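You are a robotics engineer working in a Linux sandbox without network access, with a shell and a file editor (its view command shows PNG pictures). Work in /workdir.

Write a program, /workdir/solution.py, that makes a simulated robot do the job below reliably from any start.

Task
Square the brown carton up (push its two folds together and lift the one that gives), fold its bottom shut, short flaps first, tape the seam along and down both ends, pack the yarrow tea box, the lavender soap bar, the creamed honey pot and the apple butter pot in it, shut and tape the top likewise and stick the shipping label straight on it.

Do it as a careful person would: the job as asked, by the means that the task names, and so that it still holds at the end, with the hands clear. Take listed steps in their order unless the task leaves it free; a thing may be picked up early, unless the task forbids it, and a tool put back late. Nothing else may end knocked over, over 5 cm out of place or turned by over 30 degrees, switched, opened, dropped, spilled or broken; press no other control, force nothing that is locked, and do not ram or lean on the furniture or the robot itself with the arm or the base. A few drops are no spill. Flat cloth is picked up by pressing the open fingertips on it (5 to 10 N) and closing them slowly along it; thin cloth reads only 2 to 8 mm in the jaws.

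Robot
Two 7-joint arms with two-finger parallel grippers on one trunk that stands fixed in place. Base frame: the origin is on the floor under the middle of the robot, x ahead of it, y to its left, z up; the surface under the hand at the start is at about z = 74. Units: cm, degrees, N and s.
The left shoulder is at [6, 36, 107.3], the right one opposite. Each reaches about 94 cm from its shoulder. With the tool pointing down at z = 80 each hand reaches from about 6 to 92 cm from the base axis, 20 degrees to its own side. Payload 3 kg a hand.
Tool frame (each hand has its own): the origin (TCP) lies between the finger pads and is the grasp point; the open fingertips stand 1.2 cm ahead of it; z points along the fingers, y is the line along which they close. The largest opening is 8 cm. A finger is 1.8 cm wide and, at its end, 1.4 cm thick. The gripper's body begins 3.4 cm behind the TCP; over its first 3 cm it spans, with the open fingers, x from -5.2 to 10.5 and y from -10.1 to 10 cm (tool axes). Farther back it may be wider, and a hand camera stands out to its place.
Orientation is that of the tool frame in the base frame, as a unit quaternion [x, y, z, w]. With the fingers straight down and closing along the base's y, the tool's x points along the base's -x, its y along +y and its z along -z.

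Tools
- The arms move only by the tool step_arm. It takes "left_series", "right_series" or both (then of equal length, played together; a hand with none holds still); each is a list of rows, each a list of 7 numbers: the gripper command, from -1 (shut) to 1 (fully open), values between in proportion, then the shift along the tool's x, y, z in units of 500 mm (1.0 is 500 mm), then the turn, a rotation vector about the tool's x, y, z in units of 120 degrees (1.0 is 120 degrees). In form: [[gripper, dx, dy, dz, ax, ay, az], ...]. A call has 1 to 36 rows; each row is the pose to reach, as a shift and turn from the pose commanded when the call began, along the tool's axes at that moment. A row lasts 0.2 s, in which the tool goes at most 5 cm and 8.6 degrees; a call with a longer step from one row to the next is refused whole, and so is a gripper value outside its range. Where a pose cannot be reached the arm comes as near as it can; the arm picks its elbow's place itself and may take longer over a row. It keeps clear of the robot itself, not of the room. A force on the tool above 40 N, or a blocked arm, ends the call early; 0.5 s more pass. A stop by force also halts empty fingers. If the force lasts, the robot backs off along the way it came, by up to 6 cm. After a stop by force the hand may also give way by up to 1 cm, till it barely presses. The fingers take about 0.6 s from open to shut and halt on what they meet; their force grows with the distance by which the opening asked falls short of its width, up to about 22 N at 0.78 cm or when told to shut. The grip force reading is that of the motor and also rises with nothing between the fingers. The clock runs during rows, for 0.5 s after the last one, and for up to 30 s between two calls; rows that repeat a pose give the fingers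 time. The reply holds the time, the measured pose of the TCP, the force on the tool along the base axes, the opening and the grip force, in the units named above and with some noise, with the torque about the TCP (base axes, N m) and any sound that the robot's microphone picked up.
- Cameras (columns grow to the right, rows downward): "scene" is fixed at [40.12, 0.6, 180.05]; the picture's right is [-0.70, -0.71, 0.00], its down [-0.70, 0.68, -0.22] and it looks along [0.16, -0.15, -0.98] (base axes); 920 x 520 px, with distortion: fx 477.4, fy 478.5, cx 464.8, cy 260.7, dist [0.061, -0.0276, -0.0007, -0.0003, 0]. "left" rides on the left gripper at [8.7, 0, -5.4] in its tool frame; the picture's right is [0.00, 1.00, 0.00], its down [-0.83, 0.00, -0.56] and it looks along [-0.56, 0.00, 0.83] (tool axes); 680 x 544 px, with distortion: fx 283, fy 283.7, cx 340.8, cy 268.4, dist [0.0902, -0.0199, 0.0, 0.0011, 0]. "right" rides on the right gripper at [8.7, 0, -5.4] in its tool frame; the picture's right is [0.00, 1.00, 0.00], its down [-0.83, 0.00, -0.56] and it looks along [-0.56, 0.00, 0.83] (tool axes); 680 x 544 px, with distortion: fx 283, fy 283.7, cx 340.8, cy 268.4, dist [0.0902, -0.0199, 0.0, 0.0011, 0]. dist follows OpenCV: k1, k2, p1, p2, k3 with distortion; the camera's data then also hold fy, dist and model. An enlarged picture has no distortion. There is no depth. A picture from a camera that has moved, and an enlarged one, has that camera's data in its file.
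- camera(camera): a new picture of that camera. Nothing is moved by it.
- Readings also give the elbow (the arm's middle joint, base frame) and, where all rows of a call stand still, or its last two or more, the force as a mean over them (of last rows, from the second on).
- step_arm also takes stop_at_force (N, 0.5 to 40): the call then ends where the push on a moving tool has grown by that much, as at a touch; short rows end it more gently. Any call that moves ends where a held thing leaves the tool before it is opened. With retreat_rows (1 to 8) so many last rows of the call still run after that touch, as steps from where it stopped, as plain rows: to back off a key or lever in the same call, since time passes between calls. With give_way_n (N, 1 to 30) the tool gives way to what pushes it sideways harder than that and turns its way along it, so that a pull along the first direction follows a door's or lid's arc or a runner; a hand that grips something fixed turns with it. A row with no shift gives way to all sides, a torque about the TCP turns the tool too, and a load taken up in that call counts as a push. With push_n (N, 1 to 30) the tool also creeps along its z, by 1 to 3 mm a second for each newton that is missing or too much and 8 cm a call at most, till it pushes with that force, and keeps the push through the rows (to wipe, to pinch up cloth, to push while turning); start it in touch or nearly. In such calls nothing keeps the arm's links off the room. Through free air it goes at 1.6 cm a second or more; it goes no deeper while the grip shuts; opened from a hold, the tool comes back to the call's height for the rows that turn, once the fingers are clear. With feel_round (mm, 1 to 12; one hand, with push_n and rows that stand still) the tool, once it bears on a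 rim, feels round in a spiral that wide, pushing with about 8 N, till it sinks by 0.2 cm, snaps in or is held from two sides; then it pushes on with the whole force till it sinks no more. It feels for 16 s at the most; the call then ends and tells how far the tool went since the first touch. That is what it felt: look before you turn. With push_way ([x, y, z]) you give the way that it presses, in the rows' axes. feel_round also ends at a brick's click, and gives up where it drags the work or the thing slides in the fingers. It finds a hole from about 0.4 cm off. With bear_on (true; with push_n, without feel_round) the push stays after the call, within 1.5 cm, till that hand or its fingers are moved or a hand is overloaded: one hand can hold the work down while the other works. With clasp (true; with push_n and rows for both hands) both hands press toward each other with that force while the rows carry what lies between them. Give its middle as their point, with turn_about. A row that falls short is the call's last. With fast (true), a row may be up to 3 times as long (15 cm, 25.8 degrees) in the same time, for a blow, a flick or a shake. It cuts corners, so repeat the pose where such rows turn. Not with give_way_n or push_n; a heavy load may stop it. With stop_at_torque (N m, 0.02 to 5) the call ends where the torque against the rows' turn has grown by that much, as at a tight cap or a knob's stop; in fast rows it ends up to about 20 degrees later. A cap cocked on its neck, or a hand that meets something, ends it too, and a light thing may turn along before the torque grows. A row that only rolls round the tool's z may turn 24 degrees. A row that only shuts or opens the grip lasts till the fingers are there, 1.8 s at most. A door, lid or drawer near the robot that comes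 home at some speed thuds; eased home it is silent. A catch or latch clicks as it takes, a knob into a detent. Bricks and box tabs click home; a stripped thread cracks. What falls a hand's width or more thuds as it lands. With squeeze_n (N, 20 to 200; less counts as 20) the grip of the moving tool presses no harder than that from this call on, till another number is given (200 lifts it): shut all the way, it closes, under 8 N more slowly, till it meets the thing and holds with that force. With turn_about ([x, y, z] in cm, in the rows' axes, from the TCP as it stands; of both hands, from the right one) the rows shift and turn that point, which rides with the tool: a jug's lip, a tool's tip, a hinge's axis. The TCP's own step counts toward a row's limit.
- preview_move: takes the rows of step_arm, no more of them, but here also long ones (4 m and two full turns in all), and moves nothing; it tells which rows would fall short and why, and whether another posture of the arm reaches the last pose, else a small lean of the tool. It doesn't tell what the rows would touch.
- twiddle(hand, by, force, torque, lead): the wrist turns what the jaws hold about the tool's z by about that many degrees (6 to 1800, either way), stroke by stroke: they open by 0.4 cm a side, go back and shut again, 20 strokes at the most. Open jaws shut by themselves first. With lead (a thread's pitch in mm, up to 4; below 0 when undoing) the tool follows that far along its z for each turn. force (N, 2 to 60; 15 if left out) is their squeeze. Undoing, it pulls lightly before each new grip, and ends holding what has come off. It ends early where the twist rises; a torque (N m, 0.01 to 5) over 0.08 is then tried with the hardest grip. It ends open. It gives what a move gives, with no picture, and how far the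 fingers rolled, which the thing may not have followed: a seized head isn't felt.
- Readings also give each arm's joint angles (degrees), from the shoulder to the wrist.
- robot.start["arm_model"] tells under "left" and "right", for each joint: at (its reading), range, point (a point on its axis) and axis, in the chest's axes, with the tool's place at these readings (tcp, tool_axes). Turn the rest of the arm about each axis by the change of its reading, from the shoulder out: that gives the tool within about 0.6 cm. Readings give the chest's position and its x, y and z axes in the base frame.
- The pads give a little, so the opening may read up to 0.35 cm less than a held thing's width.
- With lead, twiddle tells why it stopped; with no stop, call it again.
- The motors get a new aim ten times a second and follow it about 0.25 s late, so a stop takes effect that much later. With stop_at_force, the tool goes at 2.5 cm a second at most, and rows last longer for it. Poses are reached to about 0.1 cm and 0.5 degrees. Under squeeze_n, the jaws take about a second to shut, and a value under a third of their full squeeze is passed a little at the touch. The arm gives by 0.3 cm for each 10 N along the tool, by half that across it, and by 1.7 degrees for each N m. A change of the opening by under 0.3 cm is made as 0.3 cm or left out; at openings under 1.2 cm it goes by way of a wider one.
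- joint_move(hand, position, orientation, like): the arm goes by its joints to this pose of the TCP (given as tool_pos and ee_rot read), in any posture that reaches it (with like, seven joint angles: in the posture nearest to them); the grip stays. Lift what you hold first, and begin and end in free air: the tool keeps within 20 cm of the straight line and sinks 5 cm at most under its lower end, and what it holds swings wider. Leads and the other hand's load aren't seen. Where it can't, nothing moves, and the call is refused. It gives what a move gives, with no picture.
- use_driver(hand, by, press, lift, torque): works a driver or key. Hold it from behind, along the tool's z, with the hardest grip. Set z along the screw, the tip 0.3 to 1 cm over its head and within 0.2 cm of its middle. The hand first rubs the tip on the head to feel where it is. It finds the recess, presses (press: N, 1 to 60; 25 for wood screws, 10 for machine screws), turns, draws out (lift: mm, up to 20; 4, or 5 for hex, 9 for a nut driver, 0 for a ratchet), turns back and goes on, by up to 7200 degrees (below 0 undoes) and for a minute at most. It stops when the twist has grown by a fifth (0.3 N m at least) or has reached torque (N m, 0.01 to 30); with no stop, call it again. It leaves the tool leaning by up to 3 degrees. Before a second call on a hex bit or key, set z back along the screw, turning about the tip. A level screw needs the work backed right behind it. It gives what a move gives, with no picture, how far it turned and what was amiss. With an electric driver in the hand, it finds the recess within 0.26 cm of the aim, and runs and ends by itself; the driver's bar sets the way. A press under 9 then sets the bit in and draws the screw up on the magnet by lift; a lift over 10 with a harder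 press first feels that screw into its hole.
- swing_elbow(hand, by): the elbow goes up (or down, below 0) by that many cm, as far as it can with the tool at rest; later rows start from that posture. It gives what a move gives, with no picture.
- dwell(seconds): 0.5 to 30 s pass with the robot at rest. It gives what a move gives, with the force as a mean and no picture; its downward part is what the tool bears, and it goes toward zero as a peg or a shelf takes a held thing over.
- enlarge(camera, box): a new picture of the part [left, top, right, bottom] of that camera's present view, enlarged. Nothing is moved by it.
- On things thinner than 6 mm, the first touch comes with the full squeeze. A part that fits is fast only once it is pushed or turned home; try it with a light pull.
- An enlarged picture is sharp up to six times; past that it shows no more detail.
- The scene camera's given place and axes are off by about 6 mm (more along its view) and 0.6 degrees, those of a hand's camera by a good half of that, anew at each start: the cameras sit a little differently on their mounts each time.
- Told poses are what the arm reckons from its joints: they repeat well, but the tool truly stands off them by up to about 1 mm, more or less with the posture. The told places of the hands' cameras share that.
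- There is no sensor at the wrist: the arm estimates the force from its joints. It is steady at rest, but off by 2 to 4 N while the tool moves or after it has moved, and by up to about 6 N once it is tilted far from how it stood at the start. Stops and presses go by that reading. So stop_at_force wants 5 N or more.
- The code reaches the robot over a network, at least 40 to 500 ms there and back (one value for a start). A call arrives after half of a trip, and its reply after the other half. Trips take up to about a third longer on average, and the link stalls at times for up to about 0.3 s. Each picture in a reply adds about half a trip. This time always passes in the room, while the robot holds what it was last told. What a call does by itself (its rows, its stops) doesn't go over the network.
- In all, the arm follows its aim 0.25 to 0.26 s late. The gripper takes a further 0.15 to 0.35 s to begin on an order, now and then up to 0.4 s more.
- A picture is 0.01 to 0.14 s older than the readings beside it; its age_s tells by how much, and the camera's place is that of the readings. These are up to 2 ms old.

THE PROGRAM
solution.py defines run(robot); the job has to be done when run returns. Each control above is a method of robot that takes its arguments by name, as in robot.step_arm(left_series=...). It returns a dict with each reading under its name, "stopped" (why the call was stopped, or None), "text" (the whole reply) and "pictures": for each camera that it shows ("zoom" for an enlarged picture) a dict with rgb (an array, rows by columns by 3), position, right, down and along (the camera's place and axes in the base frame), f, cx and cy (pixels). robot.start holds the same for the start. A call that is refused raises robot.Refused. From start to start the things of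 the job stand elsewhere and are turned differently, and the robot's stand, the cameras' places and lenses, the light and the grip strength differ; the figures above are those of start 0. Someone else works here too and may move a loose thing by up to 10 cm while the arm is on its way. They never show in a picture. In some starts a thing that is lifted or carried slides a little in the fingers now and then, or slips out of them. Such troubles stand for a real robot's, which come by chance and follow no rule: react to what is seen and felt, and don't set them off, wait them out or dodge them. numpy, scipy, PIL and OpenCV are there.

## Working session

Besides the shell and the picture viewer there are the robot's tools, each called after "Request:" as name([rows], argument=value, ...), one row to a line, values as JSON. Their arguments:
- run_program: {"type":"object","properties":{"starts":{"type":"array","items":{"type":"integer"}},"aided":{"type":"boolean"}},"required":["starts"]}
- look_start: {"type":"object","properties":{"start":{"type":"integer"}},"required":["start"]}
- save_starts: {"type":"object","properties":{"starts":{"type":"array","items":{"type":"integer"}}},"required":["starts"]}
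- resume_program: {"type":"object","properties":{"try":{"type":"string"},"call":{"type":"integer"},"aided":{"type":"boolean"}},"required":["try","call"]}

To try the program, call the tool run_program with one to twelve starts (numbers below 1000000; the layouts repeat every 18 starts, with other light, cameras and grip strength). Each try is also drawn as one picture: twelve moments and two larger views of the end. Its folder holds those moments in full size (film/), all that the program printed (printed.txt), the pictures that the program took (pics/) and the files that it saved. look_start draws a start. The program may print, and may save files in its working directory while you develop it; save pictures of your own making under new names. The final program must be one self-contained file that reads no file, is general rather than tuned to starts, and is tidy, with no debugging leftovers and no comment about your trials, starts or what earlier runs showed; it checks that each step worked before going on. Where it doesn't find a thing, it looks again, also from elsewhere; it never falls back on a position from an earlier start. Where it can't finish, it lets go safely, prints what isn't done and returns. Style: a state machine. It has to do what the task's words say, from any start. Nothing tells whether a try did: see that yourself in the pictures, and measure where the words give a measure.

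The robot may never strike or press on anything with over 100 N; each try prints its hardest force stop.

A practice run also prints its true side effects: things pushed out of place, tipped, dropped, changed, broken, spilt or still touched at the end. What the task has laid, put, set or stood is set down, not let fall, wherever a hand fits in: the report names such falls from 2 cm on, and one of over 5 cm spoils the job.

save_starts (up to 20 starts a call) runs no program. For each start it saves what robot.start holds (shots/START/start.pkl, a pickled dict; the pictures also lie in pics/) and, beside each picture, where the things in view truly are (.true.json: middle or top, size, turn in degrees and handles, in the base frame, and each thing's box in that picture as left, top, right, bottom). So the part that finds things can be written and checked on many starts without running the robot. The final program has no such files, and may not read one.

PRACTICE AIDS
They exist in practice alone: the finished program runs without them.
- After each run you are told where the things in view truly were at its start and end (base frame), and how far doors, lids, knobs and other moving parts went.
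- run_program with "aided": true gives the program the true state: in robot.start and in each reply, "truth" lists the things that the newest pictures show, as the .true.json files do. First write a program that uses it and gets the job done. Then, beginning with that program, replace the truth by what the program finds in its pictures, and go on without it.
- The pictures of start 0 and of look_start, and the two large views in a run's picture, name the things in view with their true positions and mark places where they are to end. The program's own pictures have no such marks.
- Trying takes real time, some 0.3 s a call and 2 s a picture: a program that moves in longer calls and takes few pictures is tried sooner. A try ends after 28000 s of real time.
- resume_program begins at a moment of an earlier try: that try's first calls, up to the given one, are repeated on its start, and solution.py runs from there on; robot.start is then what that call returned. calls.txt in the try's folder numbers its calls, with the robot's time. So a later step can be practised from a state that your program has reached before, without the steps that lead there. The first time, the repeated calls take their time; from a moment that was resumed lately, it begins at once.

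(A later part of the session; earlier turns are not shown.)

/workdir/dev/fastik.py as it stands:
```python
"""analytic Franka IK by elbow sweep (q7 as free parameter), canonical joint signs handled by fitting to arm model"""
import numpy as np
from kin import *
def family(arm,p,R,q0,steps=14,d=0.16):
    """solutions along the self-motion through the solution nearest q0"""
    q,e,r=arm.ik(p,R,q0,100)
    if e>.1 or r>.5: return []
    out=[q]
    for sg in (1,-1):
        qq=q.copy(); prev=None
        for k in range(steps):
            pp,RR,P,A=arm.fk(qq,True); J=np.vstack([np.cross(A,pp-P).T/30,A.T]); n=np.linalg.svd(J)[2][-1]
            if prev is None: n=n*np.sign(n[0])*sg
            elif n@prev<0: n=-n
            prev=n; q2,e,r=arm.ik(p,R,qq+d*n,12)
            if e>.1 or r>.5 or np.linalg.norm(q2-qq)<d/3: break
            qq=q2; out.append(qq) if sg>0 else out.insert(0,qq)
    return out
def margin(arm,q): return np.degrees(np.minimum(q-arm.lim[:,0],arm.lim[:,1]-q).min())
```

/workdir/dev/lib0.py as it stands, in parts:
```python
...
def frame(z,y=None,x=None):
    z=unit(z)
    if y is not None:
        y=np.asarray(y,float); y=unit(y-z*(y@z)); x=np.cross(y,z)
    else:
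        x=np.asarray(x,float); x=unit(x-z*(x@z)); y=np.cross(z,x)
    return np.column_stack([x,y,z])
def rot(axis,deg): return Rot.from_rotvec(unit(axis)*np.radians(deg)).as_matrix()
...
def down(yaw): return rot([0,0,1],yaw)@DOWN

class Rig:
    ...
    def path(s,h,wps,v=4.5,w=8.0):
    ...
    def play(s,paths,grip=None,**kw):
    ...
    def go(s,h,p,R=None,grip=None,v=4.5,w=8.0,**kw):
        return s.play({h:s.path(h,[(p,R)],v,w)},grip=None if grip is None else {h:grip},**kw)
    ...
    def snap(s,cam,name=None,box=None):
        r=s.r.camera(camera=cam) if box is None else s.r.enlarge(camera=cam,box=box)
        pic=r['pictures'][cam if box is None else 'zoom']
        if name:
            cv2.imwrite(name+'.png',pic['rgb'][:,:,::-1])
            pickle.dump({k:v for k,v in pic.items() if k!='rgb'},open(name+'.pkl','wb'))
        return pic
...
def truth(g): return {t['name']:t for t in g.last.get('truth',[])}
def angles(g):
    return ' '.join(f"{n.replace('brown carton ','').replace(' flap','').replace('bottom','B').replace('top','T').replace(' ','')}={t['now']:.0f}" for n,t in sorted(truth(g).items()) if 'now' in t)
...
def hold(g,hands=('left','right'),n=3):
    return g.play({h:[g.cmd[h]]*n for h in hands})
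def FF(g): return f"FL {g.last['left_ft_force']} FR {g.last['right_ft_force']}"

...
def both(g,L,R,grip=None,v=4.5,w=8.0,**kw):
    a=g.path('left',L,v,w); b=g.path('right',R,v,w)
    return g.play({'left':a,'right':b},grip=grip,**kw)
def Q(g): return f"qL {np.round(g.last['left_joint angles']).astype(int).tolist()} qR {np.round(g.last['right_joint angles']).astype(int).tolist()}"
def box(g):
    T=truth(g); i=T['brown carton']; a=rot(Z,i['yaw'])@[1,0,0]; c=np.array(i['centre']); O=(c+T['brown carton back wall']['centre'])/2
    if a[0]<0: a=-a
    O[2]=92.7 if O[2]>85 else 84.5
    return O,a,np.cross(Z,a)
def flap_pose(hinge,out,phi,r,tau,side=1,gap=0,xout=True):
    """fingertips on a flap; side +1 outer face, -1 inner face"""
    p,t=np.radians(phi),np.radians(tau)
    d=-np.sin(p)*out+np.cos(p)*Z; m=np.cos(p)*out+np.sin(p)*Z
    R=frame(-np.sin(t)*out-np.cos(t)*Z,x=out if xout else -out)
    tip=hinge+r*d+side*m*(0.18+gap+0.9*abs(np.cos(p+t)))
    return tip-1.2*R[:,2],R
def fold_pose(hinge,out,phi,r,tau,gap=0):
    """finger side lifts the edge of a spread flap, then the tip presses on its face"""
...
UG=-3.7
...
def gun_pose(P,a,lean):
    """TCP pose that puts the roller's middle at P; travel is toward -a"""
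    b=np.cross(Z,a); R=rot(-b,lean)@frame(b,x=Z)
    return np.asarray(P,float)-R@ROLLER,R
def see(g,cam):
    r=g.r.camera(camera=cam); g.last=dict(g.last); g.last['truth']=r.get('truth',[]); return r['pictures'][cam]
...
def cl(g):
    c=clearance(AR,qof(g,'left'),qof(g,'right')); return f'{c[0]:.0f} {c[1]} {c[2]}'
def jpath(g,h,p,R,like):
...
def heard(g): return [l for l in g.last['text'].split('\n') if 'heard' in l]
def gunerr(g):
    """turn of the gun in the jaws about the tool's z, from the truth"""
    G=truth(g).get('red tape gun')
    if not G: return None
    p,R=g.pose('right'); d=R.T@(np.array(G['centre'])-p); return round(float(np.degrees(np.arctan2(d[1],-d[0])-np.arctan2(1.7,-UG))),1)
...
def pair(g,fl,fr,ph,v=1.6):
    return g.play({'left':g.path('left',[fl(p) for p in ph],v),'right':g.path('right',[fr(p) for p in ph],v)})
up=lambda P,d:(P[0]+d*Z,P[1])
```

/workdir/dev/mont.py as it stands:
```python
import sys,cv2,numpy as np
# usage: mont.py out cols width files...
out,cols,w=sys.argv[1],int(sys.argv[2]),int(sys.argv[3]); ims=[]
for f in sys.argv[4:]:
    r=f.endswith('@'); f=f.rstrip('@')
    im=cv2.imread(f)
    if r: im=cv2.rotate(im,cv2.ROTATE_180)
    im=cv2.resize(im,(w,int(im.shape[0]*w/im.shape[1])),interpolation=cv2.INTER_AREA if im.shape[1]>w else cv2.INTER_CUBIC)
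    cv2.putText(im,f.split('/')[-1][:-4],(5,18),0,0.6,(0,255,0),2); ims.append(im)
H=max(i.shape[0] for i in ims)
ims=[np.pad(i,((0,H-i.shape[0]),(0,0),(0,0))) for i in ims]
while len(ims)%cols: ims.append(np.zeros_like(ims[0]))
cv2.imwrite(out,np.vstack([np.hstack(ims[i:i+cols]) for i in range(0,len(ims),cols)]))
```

View /tmp/m.png

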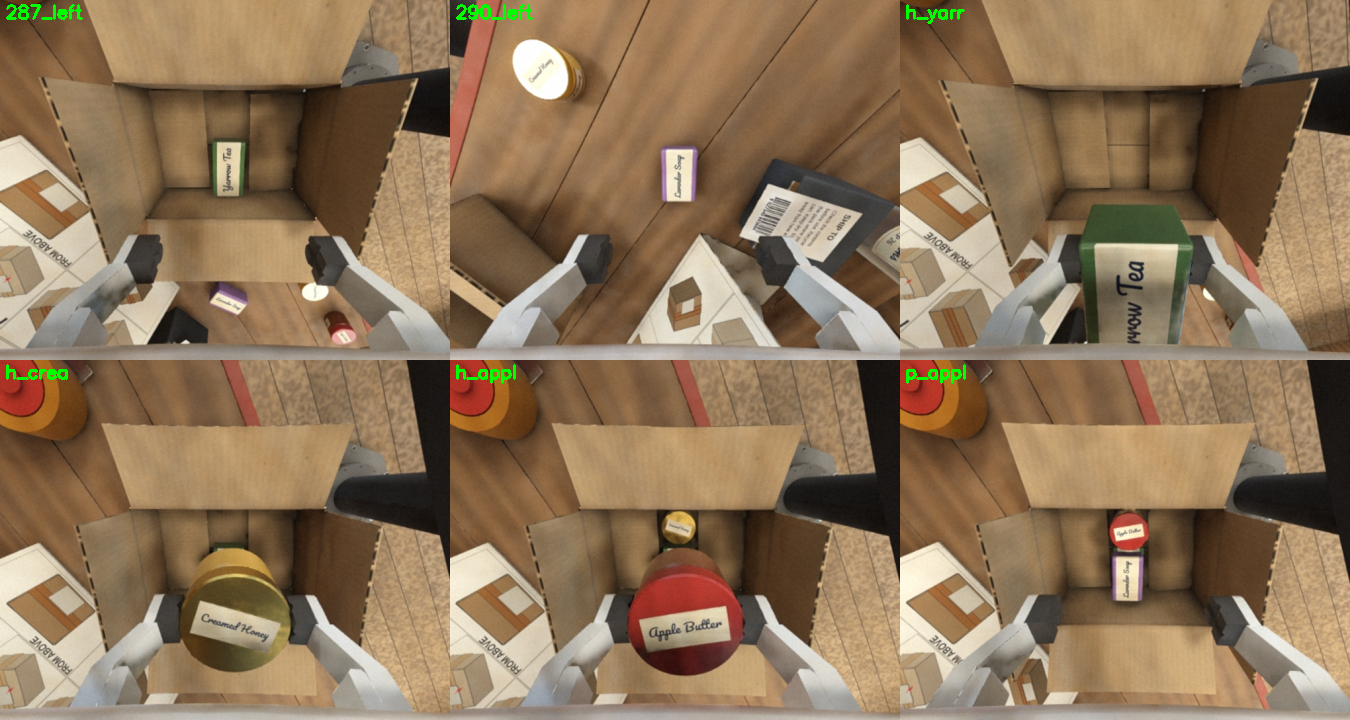

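```bash
cd /workdir/runs/042_start11; python3 ../../dev/mont.py /tmp/m.png 2 640 pics/292_left.png pics/299_left.png; sed -n 220,245p calls.txt | tr '\n' ';'; ls film
```

```text
220 462.5 s step_arm;221 466.4 s step_arm;222 466.6 s camera;223 468.4 s step_arm;224 470.1 s step_arm;225 472.4 s step_arm;226 474.3 s step_arm;227 474.6 s camera;228 474.9 s camera;229 478.9 s step_arm;230 479.1 s camera;231 480.7 s step_arm;232 480.9 s camera;233 482.1 s step_arm;234 483.2 s step_arm;235 485.5 s step_arm;236 487.0 s step_arm;237 489.0 s step_arm;238 492.9 s step_arm;239 493.1 s camera;240 494.7 s step_arm;241 496.9 s step_arm;242 499.7 s step_arm;243 501.4 s step_arm;244 501.6 s camera;245 501.9 s camera;00_430s.png
01_430s.png
02_453s.png
03_453s.png
04_479s.png
05_479s.png
06_505s.png
07_505s.png
08_531s.png
09_531s.png
10_552s.png
11_552s.png
```

View /tmp/m.png

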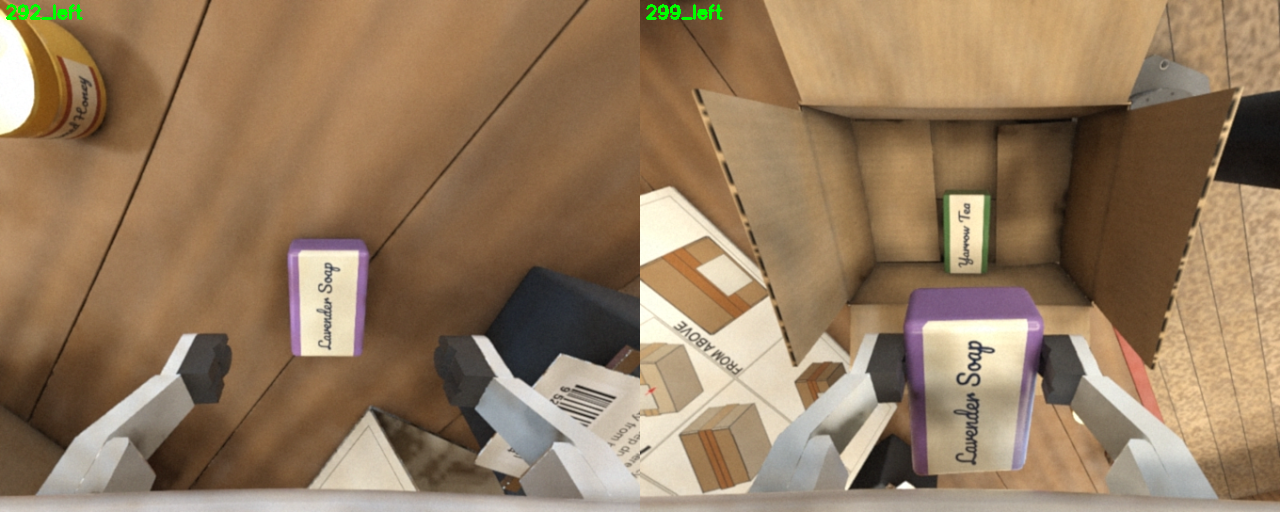

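```bash
cd /workdir
for r in 013 017 018 019 020 021 023 024; do echo "#### $r"; tail -n +3 runs/${r}_start11/solution.py; done; tail -1 runs/042_start11/calls.txt
```

```text
#### 013
def run(robot):
    g=Rig(robot)
    c,e,f=carton(g); c[2]=74
    RL=frame(-Z+0.2*e,x=-e)
    RR=frame(-Z+0.1*e,x=e)
    tip=np.array([-0.9,0,1.2])
    A=c-12*e; C=c+29*e
    pl=A-0.4*e+Z*0.45-RL@tip; pr=C+0.4*e+Z*0.4-RR@tip
    both(g,[(pl+Z*12,RL)],[(pr+Z*12,RR)],grip={'left':0.3,'right':0.3})
    both(g,[(pl,RL)],[(pr,RR)],v=2); hold(g)
    def rep(tag):
        T=truth(g); print(tag,FF(g),T['brown carton left wall']['now'],T['brown carton']['centre'],T['brown carton']['tilt'])
        return T['brown carton left wall']['now']
    for d,h in ((1.5,0),(1.9,0.7),(2.3,1.4),(2.7,2.1),(3.1,2.8),(3.5,3.5)):
        g.go('right',pr-d*e+h*Z,RR,v=0.3); hold(g)
        a=rep((d,h))
        if a>6: break
    def arc(t): 
        t=np.radians(t); return pr-1.0*e-17*(1-np.cos(t))*e+17*(np.sin(t)-0.035)*Z+0.35*np.sin(t)*e
    g.play({'right':g.path('right',[(arc(t),RR) for t in range(25,61,5)],v=0.8)}); hold(g); rep(60)
    g.play({'right':g.path('right',[(arc(t)+0.3*e,RR) for t in range(55,15,-5)]+[(arc(20)+2*e,RR),(arc(20)+2*e+6*Z,RR)],v=1.5)}); hold(g); th=rep('off')
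    c,e,f=carton(g); c[2]=74; B=c+12*e+0.35*Z
    # cradle: y along e, outer finger lower
    RC=frame(-Z-0.25*e,y=-e)
    def cr(t,dz=0):
        t=np.radians(t); Cc=B+17*(np.cos(t)*e+np.sin(t)*Z)+0.35*Z+0.3*e
        return Cc-RC@np.array([-2.5,0,-0.1])+dz*Z
    g.go('right',cr(th,4)+e,RC,grip=0.25); g.go('right',cr(th,0.3)+e,RC,v=1.5); rep('cradle')
    g.snap('right','r0'); g.snap('left','l0')
    for t in (30,40,50,60,65,70,75,80):
        g.go('right',cr(t,0.1),RC,v=0.8); hold(g); rep(t)
    g.snap('scene','s0')
    for dz in (-0.2,-0.4,-0.6):
        g.go('right',cr(80,dz),RC,v=0.8); hold(g); rep(dz)
        if g.last['right_ft_force'][2]>9: break
    g.go('left',g.cmd['left'][0]-2*e+0.5*Z,v=0.5); hold(g); rep('left off')
    g.go('left',g.cmd['left'][0]-14*e+10*Z); 
    for t in (85,90,95,100,110,120,125):
        g.go('right',cr(t,dz),RC,v=0.8); hold(g); rep(t)
    g.snap('left','l1')
    for t in (115,105,95,90):
        g.go('right',cr(t,0.3),RC,v=0.8); hold(g); rep(t)
    g.go('right',cr(90,5)+e,RC); hold(g); rep('free'); print(angles(g))
#### 017
def run(robot):
    g=Rig(robot)
    def rep(tag):
        T=truth(g); print(tag,FF(g),T['brown carton left wall']['now'],T['brown carton']['centre'],T['brown carton']['tilt'])
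        return T['brown carton left wall']['now']
    hold(g); th=rep('off')
    c,e,f=carton(g); c[2]=74; B=c+12*e+0.35*Z; A=c-12*e
    RL=frame(-Z+0.53*e,x=-e); pl=A-0.4*e+Z*1.0+1.5*f-RL@np.array([-0.9,0,1.2])
    g.go('left',pl+2*Z-0.3*e,RL); g.go('left',pl,RL,v=1)
    RC=frame(-Z-0.3*e,y=-e)
    def cr(t,d=0,dz=0):
        t=np.radians(t); Cc=B+17*(np.cos(t)*e+np.sin(t)*Z)+0.35*Z+0.3*e
        return Cc-RC@np.array([0,-3.0,1.2-6*0.3])+dz*Z+d*e
    def arc(a,b,d=0,dz=0,v=1.2): g.play({'right':g.path('right',[(cr(t,d,dz),RC) for t in np.linspace(a,b,int(abs(a-b)/4)+2)[1:]],v=v)})
    g.go('right',cr(th,1,4),RC,grip=0.5); g.go('right',cr(th,1,0.2),RC,v=1.5); g.go('right',cr(th,-0.5,0.2),RC,v=0.5); rep('cradle')
    arc(th,40,-0.4,0.2); rep(40)
    arc(40,70,-0.3,0.1); rep(70)
    arc(70,80,-0.3,0.1); rep(80)
    arc(80,88,-0.3,0.1); rep(88)
    for dz in (-0.3,-0.6,-0.8,-1.0):
        g.go('right',cr(88,-0.3,dz),RC,v=0.8); rep(dz)
        if g.last['right_ft_force'][2]>14: break
    g.go('left',g.cmd['left'][0]-1.5*e+1*Z,v=0.5); hold(g); rep('left off')
    g.go('left',g.cmd['left'][0]-18*e+14*Z); 
    a=88
    for t in (100,110,120,135):
        arc(a,t,-0.3,dz); a=t; rep(t)
    g.last=robot.dwell(seconds=8); rep('held')
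    for t in (110,90,75,60,45,30):
        arc(a,t,0,dz if t>80 else 0.2); a=t; rep(t)
    g.go('right',cr(a,2,5),RC); hold(g); rep('free')
#### 018
def run(robot):
    g=Rig(robot)
    def rep(tag):
        T=truth(g); print(tag,FF(g),T['brown carton left wall']['now'],T['brown carton']['centre'],T['brown carton']['tilt'])
        return T['brown carton left wall']['now']
    rep('start')
    c,e,f=carton(g); c[2]=74; B=c+12*e+0.35*Z; A=c-12*e
    for k in range(7):
        g.go('right',g.cmd['right'][0]+1.5*Z+0.6*e,v=0.5); rep(k)
    g.go('right',g.cmd['right'][0]+6*Z); rep('up')
    g.last=robot.dwell(seconds=10); rep('later')
    g.last=robot.dwell(seconds=30); rep('later')
#### 019
def run(robot):
    g=Rig(robot)
    def rep(tag):
        T=truth(g); t=T.get('brown carton',{}); print(tag,FF(g),angles(g),t.get('centre'),t.get('yaw'),t.get('tilt'))
    c,e,f=carton(g); c[2]=74
    T0=c+8.85*Z-0.5*e; K0=np.column_stack([e,f,Z])
    RP=frame(f,x=e); pp=T0+8.67*Z-11.65*f+2*e
    g.go('left',[50,25,105],DOWN)
    g.go('right',[40,-22,106],frame(f-Z,x=e),grip=1)
    g.go('right',pp-6*f,RP); print(Q(g)); g.go('right',pp,RP,v=2); g.go('right',pp,RP,grip=-1); hold(g,['right']); rep('pinched'); print(g.last['right_width'],Q(g))
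    pg=K0.T@(pp-T0); Rg=K0.T@RP
    W=np.array([57,-20,74+13.65])
    def pose(a,yaw,xy,lift):
        K=rot(Z,yaw)@K0@rot([1,0,0],-a); h=13.65*np.sin(np.radians(a))+8.85*np.cos(np.radians(a))
        return np.array([xy[0],xy[1],74+h+lift])+K@pg,K@Rg
    y0=np.degrees(np.arctan2(e[1],e[0]))
    wp=[pose(a,0,T0+(W-T0)*a/90,1.5) for a in np.linspace(0,90,10)]
    g.play({'right':g.path('right',wp,v=2.5,w=5)}); rep('pitched'); print(Q(g))
    wp=[pose(90,y,W,3) for y in np.linspace(0,-180-y0,10)]+[pose(90,-180-y0,W,0)]
    g.play({'right':g.path('right',wp,v=2.5,w=6)}); g.snap('scene','s0'); hold(g,['right']); rep('down'); print(Q(g))
    g.go('right',g.cmd['right'][0],grip=0.5); hold(g,['right']); g.go('right',g.cmd['right'][0]+8*Z); g.snap('right','r0'); hold(g,['right']); rep('free')
    print(truth(g))
#### 020
def run(robot):
    g=Rig(robot)
    def rep(tag):
        T=truth(g); t=T.get('brown carton inside',{}); print(tag,FF(g),' '.join(w for w in angles(g).split() if 'B=' in w or 'leftw' in w),t.get('top'),t.get('yaw'))
    O,a,b=box(g)
    def pair(fl,fr,ph,v=1.6):
        return g.play({'left':g.path('left',[fl(p) for p in ph],v),'right':g.path('right',[fr(p) for p in ph],v)})
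    up=lambda P,d:(P[0]+d*Z,P[1])
    fl=lambda p,gap=0:flap_pose(O+8.7*b,b,p,6.5,15,-1,gap); fr=lambda p,gap=0:flap_pose(O-8.7*b,-b,p,6.5,15,-1,gap)
    both(g,[up(fl(0,1.5),8)],[up(fr(0,1.5),8)],grip={'left':1,'right':1}); print(Q(g))
    both(g,[fl(0,1.5)],[fr(0,1.5)],v=2); rep('in')
    pair(fl,fr,np.arange(0,-51,-10)); rep(-50); pair(fl,fr,np.arange(-60,-111,-10)); rep(-110)
    g.last=robot.dwell(seconds=2); rep('held')
    pair(fl,fr,np.arange(-100,-39,10)); rep('back')
    both(g,[up(fl(-40),12)],[up(fr(-40),12)]); rep('rest')
    g.snap('scene','s0')
    H=O-0.35*Z
    fl=lambda p,gap=0:flap_pose(H-12.2*a,-a,p,5,15,1,gap); fr=lambda p,gap=0:flap_pose(H+12.2*a,a,p,5,15,1,gap)
    both(g,[up(fl(0,1.5),10)],[up(fr(0,1.5),10)],grip={'left':0.3,'right':0.3}); print(Q(g))
    both(g,[fl(0,1.5)],[fr(0,1.5)],v=2); rep('in')
    pair(fl,fr,np.arange(0,51,10)); rep(50); pair(fl,fr,np.arange(60,91,10)); rep(90); pair(fl,fr,[100,110]); rep(110); pair(fl,fr,[120,130]); rep(130)
    g.snap('scene','s1'); g.last=robot.dwell(seconds=5); rep('held')
    pair(fl,fr,np.arange(120,59,-10)); rep('back')
    both(g,[up(fl(60),10)],[up(fr(60),10)]); rep('rest')
    g.snap('left','l0')
#### 021
def run(robot):
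    g=Rig(robot)
    def rep(tag):
        T=truth(g); t=T.get('brown carton inside',{}); print(tag,FF(g),' '.join(w for w in angles(g).split() if 'B=' in w or 'leftw' in w),t.get('top'),t.get('yaw'))
    O,a,b=box(g)
    def pair(fl,fr,ph,v=1.6):
        return g.play({'left':g.path('left',[fl(p) for p in ph],v),'right':g.path('right',[fr(p) for p in ph],v)})
    up=lambda P,d:(P[0]+d*Z,P[1])
    fl=lambda p,gap=0:flap_pose(O+8.7*b,b,p,6.5,15,-1,gap); fr=lambda p,gap=0:flap_pose(O-8.7*b,-b,p,6.5,15,-1,gap)
    pair(fl,fr,np.arange(0,-31,-10)); rep(-30)
    L=[];R=[]; b0=b
    for y in np.linspace(0,-35,8):
        b=rot(Z,y)@b0; L.append(fl(-30)); R.append(fr(-30))
    both(g,L,R); rep('turned'); a=np.cross(b,Z)
    pair(fl,fr,np.arange(-40,-111,-10)); pair(fl,fr,np.arange(-100,-39,10))
    both(g,[up(fl(-40),12)],[up(fr(-40),12)]); rep('rest')
    O,a,b=box(g); H=O-0.35*Z
    fl=lambda p,gap=0:flap_pose(H-12.2*a,-a,p,4.6,15,1,gap); fr=lambda p,gap=0:flap_pose(H+12.2*a,a,p,4.6,10,1,gap)
    g.go('left',g.cmd['left'][0]+[-10,15,0]); g.jm('left',*up(fl(0,1.5),10),like=[0,10,-30,110,0,60,0])
    g.jm('right',*up(fr(0,1.5),10),like=[-10,30,10,90,0,70,-140]); print(Q(g))
    both(g,[fl(0,1.5)],[fr(0,1.5)],v=2,grip={'left':1,'right':1}); rep('in')
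    pair(fl,fr,np.arange(0,51,10)); rep(50); pair(fl,fr,np.arange(60,91,10)); rep(90); pair(fl,fr,[100,110]); rep(110); pair(fl,fr,[120,130]); rep(130)
    g.snap('scene','s1'); g.last=robot.dwell(seconds=5); rep('held')
    pair(fl,fr,np.arange(120,59,-10)); rep('back')
    both(g,[up(fl(60),10)],[up(fr(60),10)]); rep('rest')
    g.snap('left','l0')
#### 023
def run(robot):
    g=Rig(robot)
    def rep(tag):
        T=truth(g); t=T.get('brown carton inside',{}); print(tag,FF(g),' '.join(w for w in angles(g).split() if 'B=' in w or 'leftw' in w),t.get('top'),t.get('yaw'))
    def pair(fl,fr,ph,v=1.6):
        return g.play({'left':g.path('left',[fl(p) for p in ph],v),'right':g.path('right',[fr(p) for p in ph],v)})
    up=lambda P,d:(P[0]+d*Z,P[1])
    O,a,b=box(g); H=O-0.35*Z
    r=lambda p:np.interp(p,[100,150],[4.6,3.6]); tau=lambda p:np.interp(p,[100,140],[12,5])
    fl=lambda p,gap=0:flap_pose(H-12.2*a,-a,p,r(p),tau(p),1,gap); fr=lambda p,gap=0:flap_pose(H+12.2*a,a,p,r(p),tau(p),1,gap)
    for top,wait in ((130,25),(142,5),(152,5),(162,5)):
        pair(fl,fr,np.linspace(100,top,8)); rep(top)
        if g.last['stopped']: break
        g.last=robot.dwell(seconds=wait)
        pair(fl,fr,np.linspace(top,65,10)); rep('rest')
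    pair(fl,fr,[120,100,70]); both(g,[up(fl(60),10)],[up(fr(60),10)]); rep('rest')
#### 024
def run(robot):
    g=Rig(robot)
    def rep(tag):
        T=truth(g); t=T.get('brown carton inside',{}); print(tag,FF(g),' '.join(w for w in angles(g).split() if 'B=' in w or 'leftw' in w),t.get('top'),t.get('yaw'))
    O,a,b=box(g)
    def pair(fl,fr,ph,v=1.6):
        return g.play({'left':g.path('left',[fl(p) for p in ph],v),'right':g.path('right',[fr(p) for p in ph],v)})
    up=lambda P,d:(P[0]+d*Z,P[1])
    tau=lambda p:np.interp(p,[-60,30,80],[10,15,30])
    fl=lambda p,gap=0:fold_pose(O+8.7*b,b,p,6.5,tau(p),gap); fr=lambda p,gap=0:fold_pose(O-8.7*b,-b,p,6.5,tau(p),gap)
    g.jm('right',*up(fr(-55,1.5),10),like=[10,0,0,130,0,50,-60]); g.jm('left',*up(fl(-55,1.5),10),like=[0,20,-30,90,0,70,-60]); print(Q(g))
    both(g,[fl(-55,1.5)],[fr(-55,1.5)],v=2); rep('in')
    pair(fl,fr,np.arange(-55,-9,9)); rep(-10)
    L=[];R=[]; b0=b
    for y in np.linspace(0,34,8):
        b=rot(Z,y)@b0; L.append(fl(-10)); R.append(fr(-10))
    both(g,L,R); rep('turned'); a=np.cross(b,Z)
    for p in (0,10,20,30,45,60,75,90):
        pair(fl,fr,[p-5,p],v=1); rep(p)
        if g.last['stopped']: break
    g.snap('scene','s1'); g.last=robot.dwell(seconds=6); rep('held')
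    pair(fl,fr,np.arange(p-10,19,-10)); rep('back')
    both(g,[up(fl(20),10)],[up(fr(20),10)]); rep('rest')
    g.snap('left','l0')
279 551.5 s camera
```

```bash
cd /workdir; for r in 025 028 032 033 034 035; do echo "#### $r"; tail -n +3 runs/${r}_start11/solution.py; done
```

```text
#### 025
def run(robot):
    g=Rig(robot)
    g.jm('right',[58,-58,105],down(10),like=[-17,10,-22,114,4,56,-52]); g.snap('right')
    G=truth(g) or {}
    g.last=robot.camera(camera='right'); G=truth(g)['red tape gun']; print(G)
    c=np.array(G['centre']); A=rot(Z,G['yaw']); R=down(G['yaw'])
    H=c+A@[-3.7,-1.7,0]
    g.go('right',H+[0,0,8],R,grip=0.1); g.go('right',H,R,v=2); g.snap('right','a0')
    g.go('right',H,R,grip=-1); g.show('shut')
    for dz in (1,2,4,8,14):
        g.go('right',H+dz*Z,R,v=1); print(dz,truth(g)['red tape gun'],g.last['right_ft_force'],g.last['right_moment'])
    g.last=robot.dwell(seconds=5); print(truth(g)['red tape gun'],g.last['right_ft_force'],g.last['right_moment'])
    g.snap('right','a1')
#### 028
def run(robot):
    g=Rig(robot); O,a,b=box(g)
    def pair(fl,fr,ph,v=1.6):
        return g.play({'left':g.path('left',[fl(p) for p in ph],v),'right':g.path('right',[fr(p) for p in ph],v)})
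    up=lambda P,d:(P[0]+d*Z,P[1])
    tau=lambda p:np.interp(p,[-60,30,80],[10,15,30])
    fl=lambda p,gap=0:fold_pose(O+8.7*b,b,p,6.5,tau(p),gap); fr=lambda p,gap=0:fold_pose(O-8.7*b,-b,p,6.5,tau(p),gap)
    pair(fl,fr,[92]); rep(g,92); robot.dwell(seconds=15)
    pair(fl,fr,np.arange(80,29,-10))
    both(g,[up(fl(30),10)],[up(fr(30),10)]); rep(g,'rest')
    g.jm('right',[58,-58,105],down(10),like=[-17,10,-22,114,4,56,-52]); see(g,'scene')
    O,a,b=box(g)
    R=frame(-Z+np.tan(np.radians(20))*a,y=b); tip=O+0.35*Z-9*a; P=tip+0.35*Z-1.2*R[:,2]
    g.jm('left',P+12*Z,R,like=[10,30,-40,100,20,60,0]); print(Q(g))
    g.go('left',P+5*Z,R,grip=1); rep(g,'above')
    g.go('left',P+0.5*Z,R,v=1); rep(g,'pressed')
    g.go('left',P-0.4*Z,R,v=0.3); rep(g,'pressed'); g.show()
    g.go('right',[66,-58,105],down(10))
    see(g,'right'); G=truth(g)['red tape gun']
    c=np.array(G['centre']); A=rot(Z,G['yaw']); R=down(G['yaw'])
    H=c+A@[UG,-1.7,0]
    g.go('right',H+[0,0,8],R,grip=0.1); g.go('right',H,R,v=2)
    g.go('right',H,R,grip=-1); g.go('right',H+25*Z,R,v=2)
    p,R=gun_pose(O+16*a-25*b+5*Z,a,0)
    g.jm('right',p,R,like=[0,60,-10,60,85,100,60]); print(Q(g),truth(g).get('red tape gun'))
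    g.snap('scene','s1'); g.snap('right','r1'); g.snap('left','l1')
#### 032
from kin import *
AR=arms()
def cl(g): 
    c=clearance(AR,np.radians(g.last['left_joint angles']),np.radians(g.last['right_joint angles'])); return f'{c[0]:.0f} {c[1]} {c[2]}'
def run(robot):
    g=Rig(robot); g.grip['right']=-1; see(g,'scene')
    O,a,b=box(g); T=O+0.35*Z
    def tell(tag):
        print(tag,FF(g),'M',g.last['right_moment'],' '.join(w for w in angles(g).split() if 'kB=' in w or 'ntB=' in w),[l for l in g.last['text'].split('\n') if 'heard' in l],cl(g), r1(g.pose('right')[0]-g.cmd['right'][0]))
    g.go('left',g.cmd['left'][0]-1.0*Z,v=0.3)
    g.go('right',g.cmd['right'][0]+10*Z)
    p,R=gun_pose(T+10*a-15*b+8*Z,a,0)
    jpath(g,'right',p,R,[-45,55,56,66,43,104,79])
    g.go('right',*gun_pose(T+16*a+3*Z,a,0)); g.go('right',*gun_pose(T+15*a-5*Z,a,0),v=2); print(Q(g)); tell('ready')
    for s in (13.6,13.2,12.9,12.6):
        g.go('right',*gun_pose(T+s*a-5*Z,a,0),v=.3); tell(s)
    for h in (-4,-2,-0.5):
        g.go('right',*gun_pose(T+12.6*a+h*Z,a,0),v=.5); tell(('up',h))
    g.snap('left','l1')
    for s,h in ((12.6,0.5),(12,0.6),(11,0.6),(8,0.6),(4,0.6)):
        g.go('right',*gun_pose(T+s*a+h*Z,a,0),v=.5); tell(('top',s))
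    print(Q(g)); print(g.last['text'][-300:]); print([ (t['name']) for t in g.last['truth']])
    g.snap('scene','s2'); g.snap('left','l2')
#### 033
def run(robot):
    g=Rig(robot); g.grip['right']=-1; see(g,'scene')
    O=np.array([53.5,-21.2,92.7]); a=rot(Z,20)@[1,0,0]; b=np.cross(Z,a); T=O+0.35*Z
    def tell(tag):
        print(tag,FF(g),'M',g.last['right_moment'],' '.join(w for w in angles(g).split() if 'kB=' in w or 'ntB=' in w),heard(g),cl(g), r1(g.pose('right')[0]-g.cmd['right'][0]),truth(g).get('brown carton inside',{}).get('top'))
    g.go('right',*gun_pose(T+2*a+0.6*Z,a,0),v=.5)
    p,R=g.cmd['left']; g.go('left',p+2*Z,v=1); tell('left off'); g.go('left',p+5*Z+18*b)
    p,R=campose(T+10*a+17*b+9*Z,T+9*a,up=(0,0,1)); jpath(g,'left',p,R,[20,30,0,100,0,60,-60]); zoomat(g,'left',T+9*a,150,'t1')
    R=frame(-Z-np.tan(np.radians(28))*b,x=b); tip=T+6*a+6*b; P=tip+0.42*Z-1.2*R[:,2]
    g.go('right',*gun_pose(T-5*a+0.6*Z,a,25),v=.6); tell(-5)
    g.go('left',P+3*Z+3*b,R,grip=0); g.go('left',P+0.5*Z,R,v=1); g.go('left',P-0.6*Z,R,v=.3); tell('left on'); print(Q(g))
    for s,h,l in ((-9,.6,40),(-12.2,.6,50),(-12.9,.4,50),(-13.2,-.2,50),(-13.1,-2,50),(-13.1,-5,50)):
        g.go('right',*gun_pose(T+s*a+h*Z,a,l),v=.5,w=3); tell((s,h))
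    print(Q(g)); g.snap('scene','s2'); g.snap('left','l2'); g.snap('right','r2')
#### 034
def run(robot):
    g=Rig(robot); g.grip['right']=-1; see(g,'scene')
    g.cmd['left']=(g.cmd['left'][0]-0.3*Z,g.cmd['left'][1])
    O=np.array([53.5,-21.2,92.7]); a=rot(Z,20)@[1,0,0]; b=np.cross(Z,a); T=O+0.35*Z
    def tell(tag):
        print(tag,FF(g),'M',g.last['right_moment'],heard(g),gunerr(g),truth(g).get('brown carton inside',{}).get('top'))
    for s,h,l in ((-12.4,.7,50),(-13.4,.7,50),(-14.2,.4,50),(-14.2,-1.2,50),(-13.6,-1.2,50),(-13.1,-1.2,50),(-13.1,-3,50),(-13.1,-5,50),(-13.1,-5,42),(-13.1,-5,36),(-13.1,-5,30),(-13.1,-5,24),(-15,-5,24),(-18,-5,24)):
        g.go('right',*gun_pose(T+s*a+h*Z,a,l),v=.5,w=2); tell((s,h,l))
    print(Q(g)); g.snap('scene','s2')
    p,R=g.cmd['left']; g.go('left',p+3*Z+10*b); rep(g,'free')
    p,R=campose(T-17*a+17*b+3*Z,T-14*a-3*Z,up=(0,0,1)); jpath(g,'left',p,R,[40,20,0,120,0,60,-60]); zoomat(g,'left',T-14*a-3*Z,150,'t1')
    p,R=campose(T+24*a+15*b+5*Z,T+12*a-3*Z,up=(0,0,1)); g.go('left',g.cmd['left'][0]+8*Z+4*b); jpath(g,'left',p,R,[20,40,0,80,0,40,-100]); zoomat(g,'left',T+12*a-3*Z,150,'t2')
#### 035
def run(robot):
    g=Rig(robot); g.grip['right']=-1; see(g,'scene')
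    O=np.array([53.9,-19.8,92.7]); a=rot(Z,25)@[1,0,0]; b=np.cross(Z,a)
    g.go('right',g.cmd['right'][0]+[0,-6,12]); 
    H=np.array([62.05,-56.92,76.9])
    jpath(g,'right',H+30*Z,down(10),[-9,15,-12,110,4,55,-35])
    g.go('right',H+1.5*Z); g.go('right',H-0.2*Z,v=.5); rep(g,'down'); g.go('right',H-0.2*Z,grip=0.1); g.go('right',H+20*Z); see(g,'right'); print(truth(g).get('red tape gun'))
    def poses(C,psi,pitch,gap):
        U=rot(b,psi)@Z if psi else Z
        return clasp_pose(C+(8.875+gap)*b,U,-b,pitch),clasp_pose(C-(8.875+gap)*b,U,b,pitch)
    C=O-6.7*Z; L,R=poses(C,0,40,3)
    g.go('left',g.cmd['left'][0]+8*Z+5*b,grip=1)
    jpath(g,'left',L[0]+5*Z,L[1],[10,30,20,110,40,50,-60]); jpath(g,'right',R[0]+5*Z,R[1],[-10,30,10,110,40,50,-110])
    both(g,[L],[R],grip={'left':1,'right':1})
    L,R=poses(C,0,40,-0.5); both(g,[L],[R],v=1); rep(g,'clasp')
    def seq(items):
        P=[poses(*i) for i in items]; return both(g,[p[0] for p in P],[p[1] for p in P])
    C1=C+9*Z; seq([(C1,0,40,-.5)]); rep(g,'up')
    for lo in (0,60,120):
        seq([(C1,p,np.interp(p,[0,180],[40,-22]),-.5) for p in range(lo+6,lo+61,6)]); rep(g,lo+60); print(Q(g),cl(g),truth(g).get('brown carton'))
    C2=np.array([*C[:2],81.1]); seq([(C2+2*Z,180,-22,-.5)]); seq([(C2,180,-22,-.5)]); rep(g,'set'); g.snap('scene','s1')
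    seq([(C2,180,-22,2)]); seq([(C2+14*Z,180,-22,5)]); see(g,'scene'); rep(g,'free'); print(angles(g),Q(g))
```

```bash
cd /workdir; cat > solution.py <<'E'
import sys; sys.path.insert(0,'/workdir/dev')
from lib0 import *
def run(robot):
    g=Rig(robot); see(g,'left'); O,a,b=box(g); O[2]=84.4; H=O-0.35*Z
    def tell(tag): print(tag,FF(g),' '.join(w for w in angles(g).split() if 'T=' in w),heard(g),cl(g))
    r=lambda p:np.interp(p,[100,150],[4.6,3.6]); tau=lambda p:np.interp(p,[100,140],[12,5])
    fl=lambda p,gap=0:flap_pose(H-12.2*a,-a,p,r(p),tau(p),1,gap); fr=lambda p,gap=0:flap_pose(H+12.2*a,a,p,r(p),tau(p),1,gap)
    g.go('left',[50,5,106]); jpath(g,'left',*up(fl(0,1.5),10),[0,10,-30,110,0,60,0]); jpath(g,'right',*up(fr(0,1.5),10),[-10,30,10,90,0,70,-140])
    both(g,[fl(0,1.5)],[fr(0,1.5)],v=2,grip={'left':1,'right':1}); see(g,'right')
    pair(g,fl,fr,np.arange(0,121,10)); tell(120); pair(g,fl,fr,np.arange(125,156,5)); tell(155); robot.dwell(seconds=6)
    pair(g,fl,fr,np.linspace(155,65,10)); both(g,[up(fl(60),12)],[up(fr(60),12)]); see(g,'left'); tell('rest'); O,a,b=box(g); O[2]=84.4; print(O,a)
    tau=lambda p:np.interp(p,[30,80],[22,30])
    fl=lambda p,gap=0:fold_pose(O+8.7*b,b,p,6.5,tau(p),gap); fr=lambda p,gap=0:fold_pose(O-8.7*b,-b,p,6.5,tau(p),gap)
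    jpath(g,'right',*up(fr(-70,1.5),14),[10,0,0,130,0,50,-60]); jpath(g,'left',*up(fl(-70,1.5),14),[0,20,-30,90,0,70,-60])
    both(g,[fl(-70,1.5)],[fr(-70,1.5)],v=2); see(g,'left')
    pair(g,fl,fr,np.arange(-70,-9,10)); tell(-10)
    L=[];R=[]; b0=b; y0=np.degrees(np.arctan2(a[1],a[0]))
    for y in np.linspace(0,20-y0,10):
        b=rot(Z,y)@b0; L.append(fl(-10)); R.append(fr(-10))
    both(g,L,R); tell('turned'); a=np.cross(b,Z); print(box(g))
    pair(g,fl,fr,np.arange(0,93,7.6),v=1); tell(92); robot.dwell(seconds=15); print(box(g),Q(g))
    pair(g,fl,fr,np.arange(80,29,-10)); both(g,[up(fl(30),12)],[up(fr(30),12)]); tell('rest'); g.snap('left','l0'); g.snap('right','r0')
    jpath(g,'right',np.array([66,-58,105]),down(10),[-17,10,-22,114,4,56,-52]); see(g,'scene'); O,a,b=box(g); O[2]=84.4; T=O+0.35*Z; print(O,a)
    R=frame(-Z+np.tan(np.radians(20))*a,y=b); tip=T-9*a; P=tip+0.35*Z-1.2*R[:,2]
    jpath(g,'left',P+14*Z,R,[10,30,-40,100,20,60,0]); g.go('left',P+5*Z,R,grip=1); g.go('left',P+0.5*Z,R,v=1); g.go('left',P-1.2*Z,R,v=0.3); see(g,'left'); tell('straddle')
    see(g,'right'); G=truth(g)['red tape gun']; c=np.array(G['centre']); A=rot(Z,G['yaw']); R=down(G['yaw']); H=c+A@[UG,-1.7,0]; print(H)
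    g.go('right',H+[0,0,8],R,grip=0.1); g.go('right',H,R,v=2); g.play({'right':[g.cmd['right']]},grip={'right':-1},squeeze_n=20); hold(g,['right']); g.go('right',H+32*Z,R,v=2); print(g.last['right_finger_force'],gunerr(g),truth(g).get('red tape gun'))
    jpath(g,'right',*gun_pose(T+10*a-15*b+10*Z,a,0),[-45,55,56,66,43,104,79]); see(g,'scene'); print(gunerr(g))
    g.go('right',*gun_pose(T+16*a+4*Z,a,0)); g.snap('left','l1')
E
```

```text
(no output)
```

Request:
resume_program(try="runs/042_start11", call=279, aided=true)

```text
start 11: the program crashed; ended at 620 s after 26 calls; force stops 0; side effects: none; picture: runs/043_start11/film.png
truly, at the start (base frame, cm): brown carton middle [58.7, -9.7, 74.2], turned -85.0 degrees; yarrow tea box middle [61.8, 33.3, 75.8], turned 178.0 degrees; brown carton inside top [54.3, -10.1, 82.8], turned -85.0 degrees; lavender soap bar middle [71.1, 12.4, 75.3], turned 124.0 degrees; creamed honey pot middle [52.0, 14.6, 76.0], turned 72.0 degrees; apple butter pot middle [50.4, 30.9, 76.0], turned 98.0 degrees; shipping label middle [85.3, 16.8, 81.5], turned -74.0 degrees; brown carton back wall middle [60.1, -26.7, 75.2], turned to 178.0 degrees (shut 90.0, open 0.0); brown carton left wall middle [58.4, -6.2, 74.9], turned to 2.0 degrees (shut 90.0, open 0.0); brown carton back top flap middle [69.4, -25.9, 75.2], turned to 0.0 degrees (shut 90.0, open 0.0); brown carton front top flap middle [68.1, -9.0, 74.2], turned to 0.0 degrees (shut 90.0, open 0.0); brown carton back bottom flap middle [50.7, -27.4, 75.2], turned to 0.0 degrees (shut 90.0, open 0.0); brown carton left top flap middle [67.4, -5.5, 74.9], turned to 0.0 degrees (shut 90.0, open 0.0); brown carton right wall middle [60.4, -30.2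, 74.5], turned to 2.0 degrees (shut 90.0, open 0.0); brown carton front bottom flap middle [49.4, -10.5, 74.2], turned to 0.0 degrees (shut 90.0, open 0.0); brown carton left bottom flap middle [49.5, -7.0, 74.9], turned to 0.0 degrees (shut 90.0, open 0.0)
truly, at the end (base frame, cm): brown carton middle [51.9, -12.9, 79.2], turned 20.0 degrees; lavender soap bar middle [54.2, -17.8, 79.3], turned -71.0 degrees; apple butter pot middle [56.8, -25.7, 80.5], turned -152.0 degrees; brown carton front top flap middle [52.9, -15.6, 87.6], turned to 41.1 degrees (shut 90.0, open 0.0); brown carton back top flap middle [57.4, -26.4, 87.5], turned to 41.8 degrees (shut 90.0, open 0.0); brown carton left top flap middle [47.7, -23.5, 84.0], turned to 88.9 degrees (shut 90.0, open 0.0); brown carton right top flap middle [62.6, -18.5, 83.9], turned to 90.2 degrees (shut 90.0, open 0.0); brown carton right wall middle [66.6, -16.9, 79.2], turned to 87.8 degrees (shut 90.0, open 0.0); brown carton left wall middle [43.7, -25.1, 79.2], turned to 87.8 degrees (shut 90.0, open 0.0); red tape gun middle [65.4, -54.5, 76.9], turned 10.0 degrees; brown carton back wall middle [58.4, -29.1, 79.2], turned to 92.2 degrees (shut 90.0, open 0.0); brown carton right bottom flap middle [62.6, -18.5, 74.8], turned to 92.6 degrees (shut 90.0, open 0.0); brown carton back bottom flap middle [56.9, -25.0, 74.2], turned to 90.0 degrees (shut 90.0, open 0.0); jar of quince middle [103.0, -53.0, 82.2], turned -86.0 degrees; carton leaflet middle [92.3, -14.6, 87.3], turned -84.0 degrees
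truly, parts that move: brown carton back wall turns from 90 (shut) to 0 (open) degrees: 178 at the start, 92.2 to 178 on the way, 92.2 at the end; brown carton left wall turns from 90 (shut) to 0 (open) degrees: 2 at the start, 2 to 87.8 on the way, 87.8 at the end; brown carton back top flap turns from 90 (shut) to 0 (open) degrees: 0 at the start, -117.6 to 89 on the way, 41.8 at the end; brown carton front top flap turns from 90 (shut) to 0 (open) degrees: 0 at the start, -116.7 to 87.9 on the way, 41.1 at the end; brown carton back bottom flap turns from 90 (shut) to 0 (open) degrees: 0 at the start, 0 to 90.1 on the way, 90 at the end; brown carton left top flap turns from 90 (shut) to 0 (open) degrees: 0 at the start, 0 to 148.2 on the way, 88.9 at the end; brown carton right wall turns from 90 (shut) to 0 (open) degrees: 2 at the start, 2 to 87.8 on the way, 87.8 at the end; brown carton front bottom flap turns from 90 (shut) to 0 (open) degrees: 0 at the start, 0 to 90.4 on the way, 90.1 at the end
8, 117, -15, 42, 40] qR [-18, -24, -4, 137, -2, 67, -51] 21 hand hand
jpath 1 [-7, 25, 15, 94, 0, 72, -147] qL [38, 12, 18, 117, -15, 42, 40] qR [-7, 25, 16, 94, 0, 72, -147] 12 flange fore
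120 FL [2.6, -2.0, 6.6] FR [-6.8, 2.2, 5.4] leftT=111 rightT=113 [] 1 flange wrist
155 FL [3.2, -1.4, 5.7] FR [-4.3, 1.9, 4.6] leftT=146 rightT=150 [] 1 flange wrist
rest FL [-1.2, 1.3, 1.6] FR [0.2, 0.8, -1.5] backT=-70 frontT=-69 leftT=89 rightT=90 [] 4 flange wrist
[ 55.3 -20.9  84.4] [ 0.88294759 -0.46947156  0.        ]
jpath 1 [5, -22, -13, 156, 25, 40, -88] qL [38, 21, 17, 105, -16, 45, 37] qR [6, -22, -14, 156, 24, 40, -87] 7 hand hand
jpath 1 [27, 32, 4, 86, 22, 63, -98] qL [26, 32, 5, 86, 22, 63, -98] qR [6, -22, -14, 156, 24, 40, -87] 30 wrist wrist
-10 FL [1.7, 2.3, 1.7] FR [-0.9, -0.6, -0.9] backT=-9 frontT=-10 leftT=89 rightT=90 [] 14 wrist wrist
turned FL [-0.9, 3.3, 2.3] FR [-0.5, 0.0, -0.1] backT=-7 frontT=-9 leftT=89 rightT=90 [] 17 flange wrist
(array([ 55.3, -21. ,  84.5]), array([0.95630476, 0.2923717 , 0.        ]), array([-0.2923717 ,  0.95630476,  0.        ]))
92 FL [-3.0, 3.3, 8.4] FR [0.7, 0.1, 2.8] backT=89 frontT=88 leftT=90 rightT=90 [] 3 fingers fingers
(array([ 55.15, -21.  ,  84.5 ]), array([0.93969262, 0.34202014, 0.        ]), array([-0.34202014,  0.93969262,  0.        ])) qL [45, 39, 6, 103, 36, 12, -55] qR [15, 20, -8, 126, 43, 50, -136]
rest FL [-0.9, 1.0, 1.1] FR [0.8, 0.5, -1.2] backT=42 frontT=41 leftT=89 rightT=90 [] 9 flange wrist
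jpath 1 [-7, 17, -15, 99, 5, 64, -33] qL [53, 18, -8, 106, 19, 37, -36] qR [-7, 17, -15, 99, 5, 64, -33] 23 wrist elbow
[ 55.15 -21.    84.4 ] [0.93969262 0.34202014 0.        ]
Traceback (most recent call last):
  File "solution.py", line 25, in run
    jpath(g,'left',P+14*Z,R,[10,30,-40,100,20,60,0]); g.go('left',P+5*Z,R,grip=1); g.go('left',P+0.5*Z,R,v=1); g.go('left',P-1.2*Z,R,v=0.3); see(g,'left'); tell('straddle')
    ~~~~~^^^^^^^^^^^^^^^^^^^^^^^^^^^^^^^^^^^^^^^^^^^
  File "/workdir/dev/lib0.py", line 135, in jpath
    arm=AR[h]; q1,e,r=arm.ik(np.asarray(p,float),R,np.radians(like),100); assert e<.2,(e,r); q0=qof(g,h)
                                                                                 ^^^^
AssertionError: (np.float64(89.36641067740642), np.float64(27.914585434563385))
```

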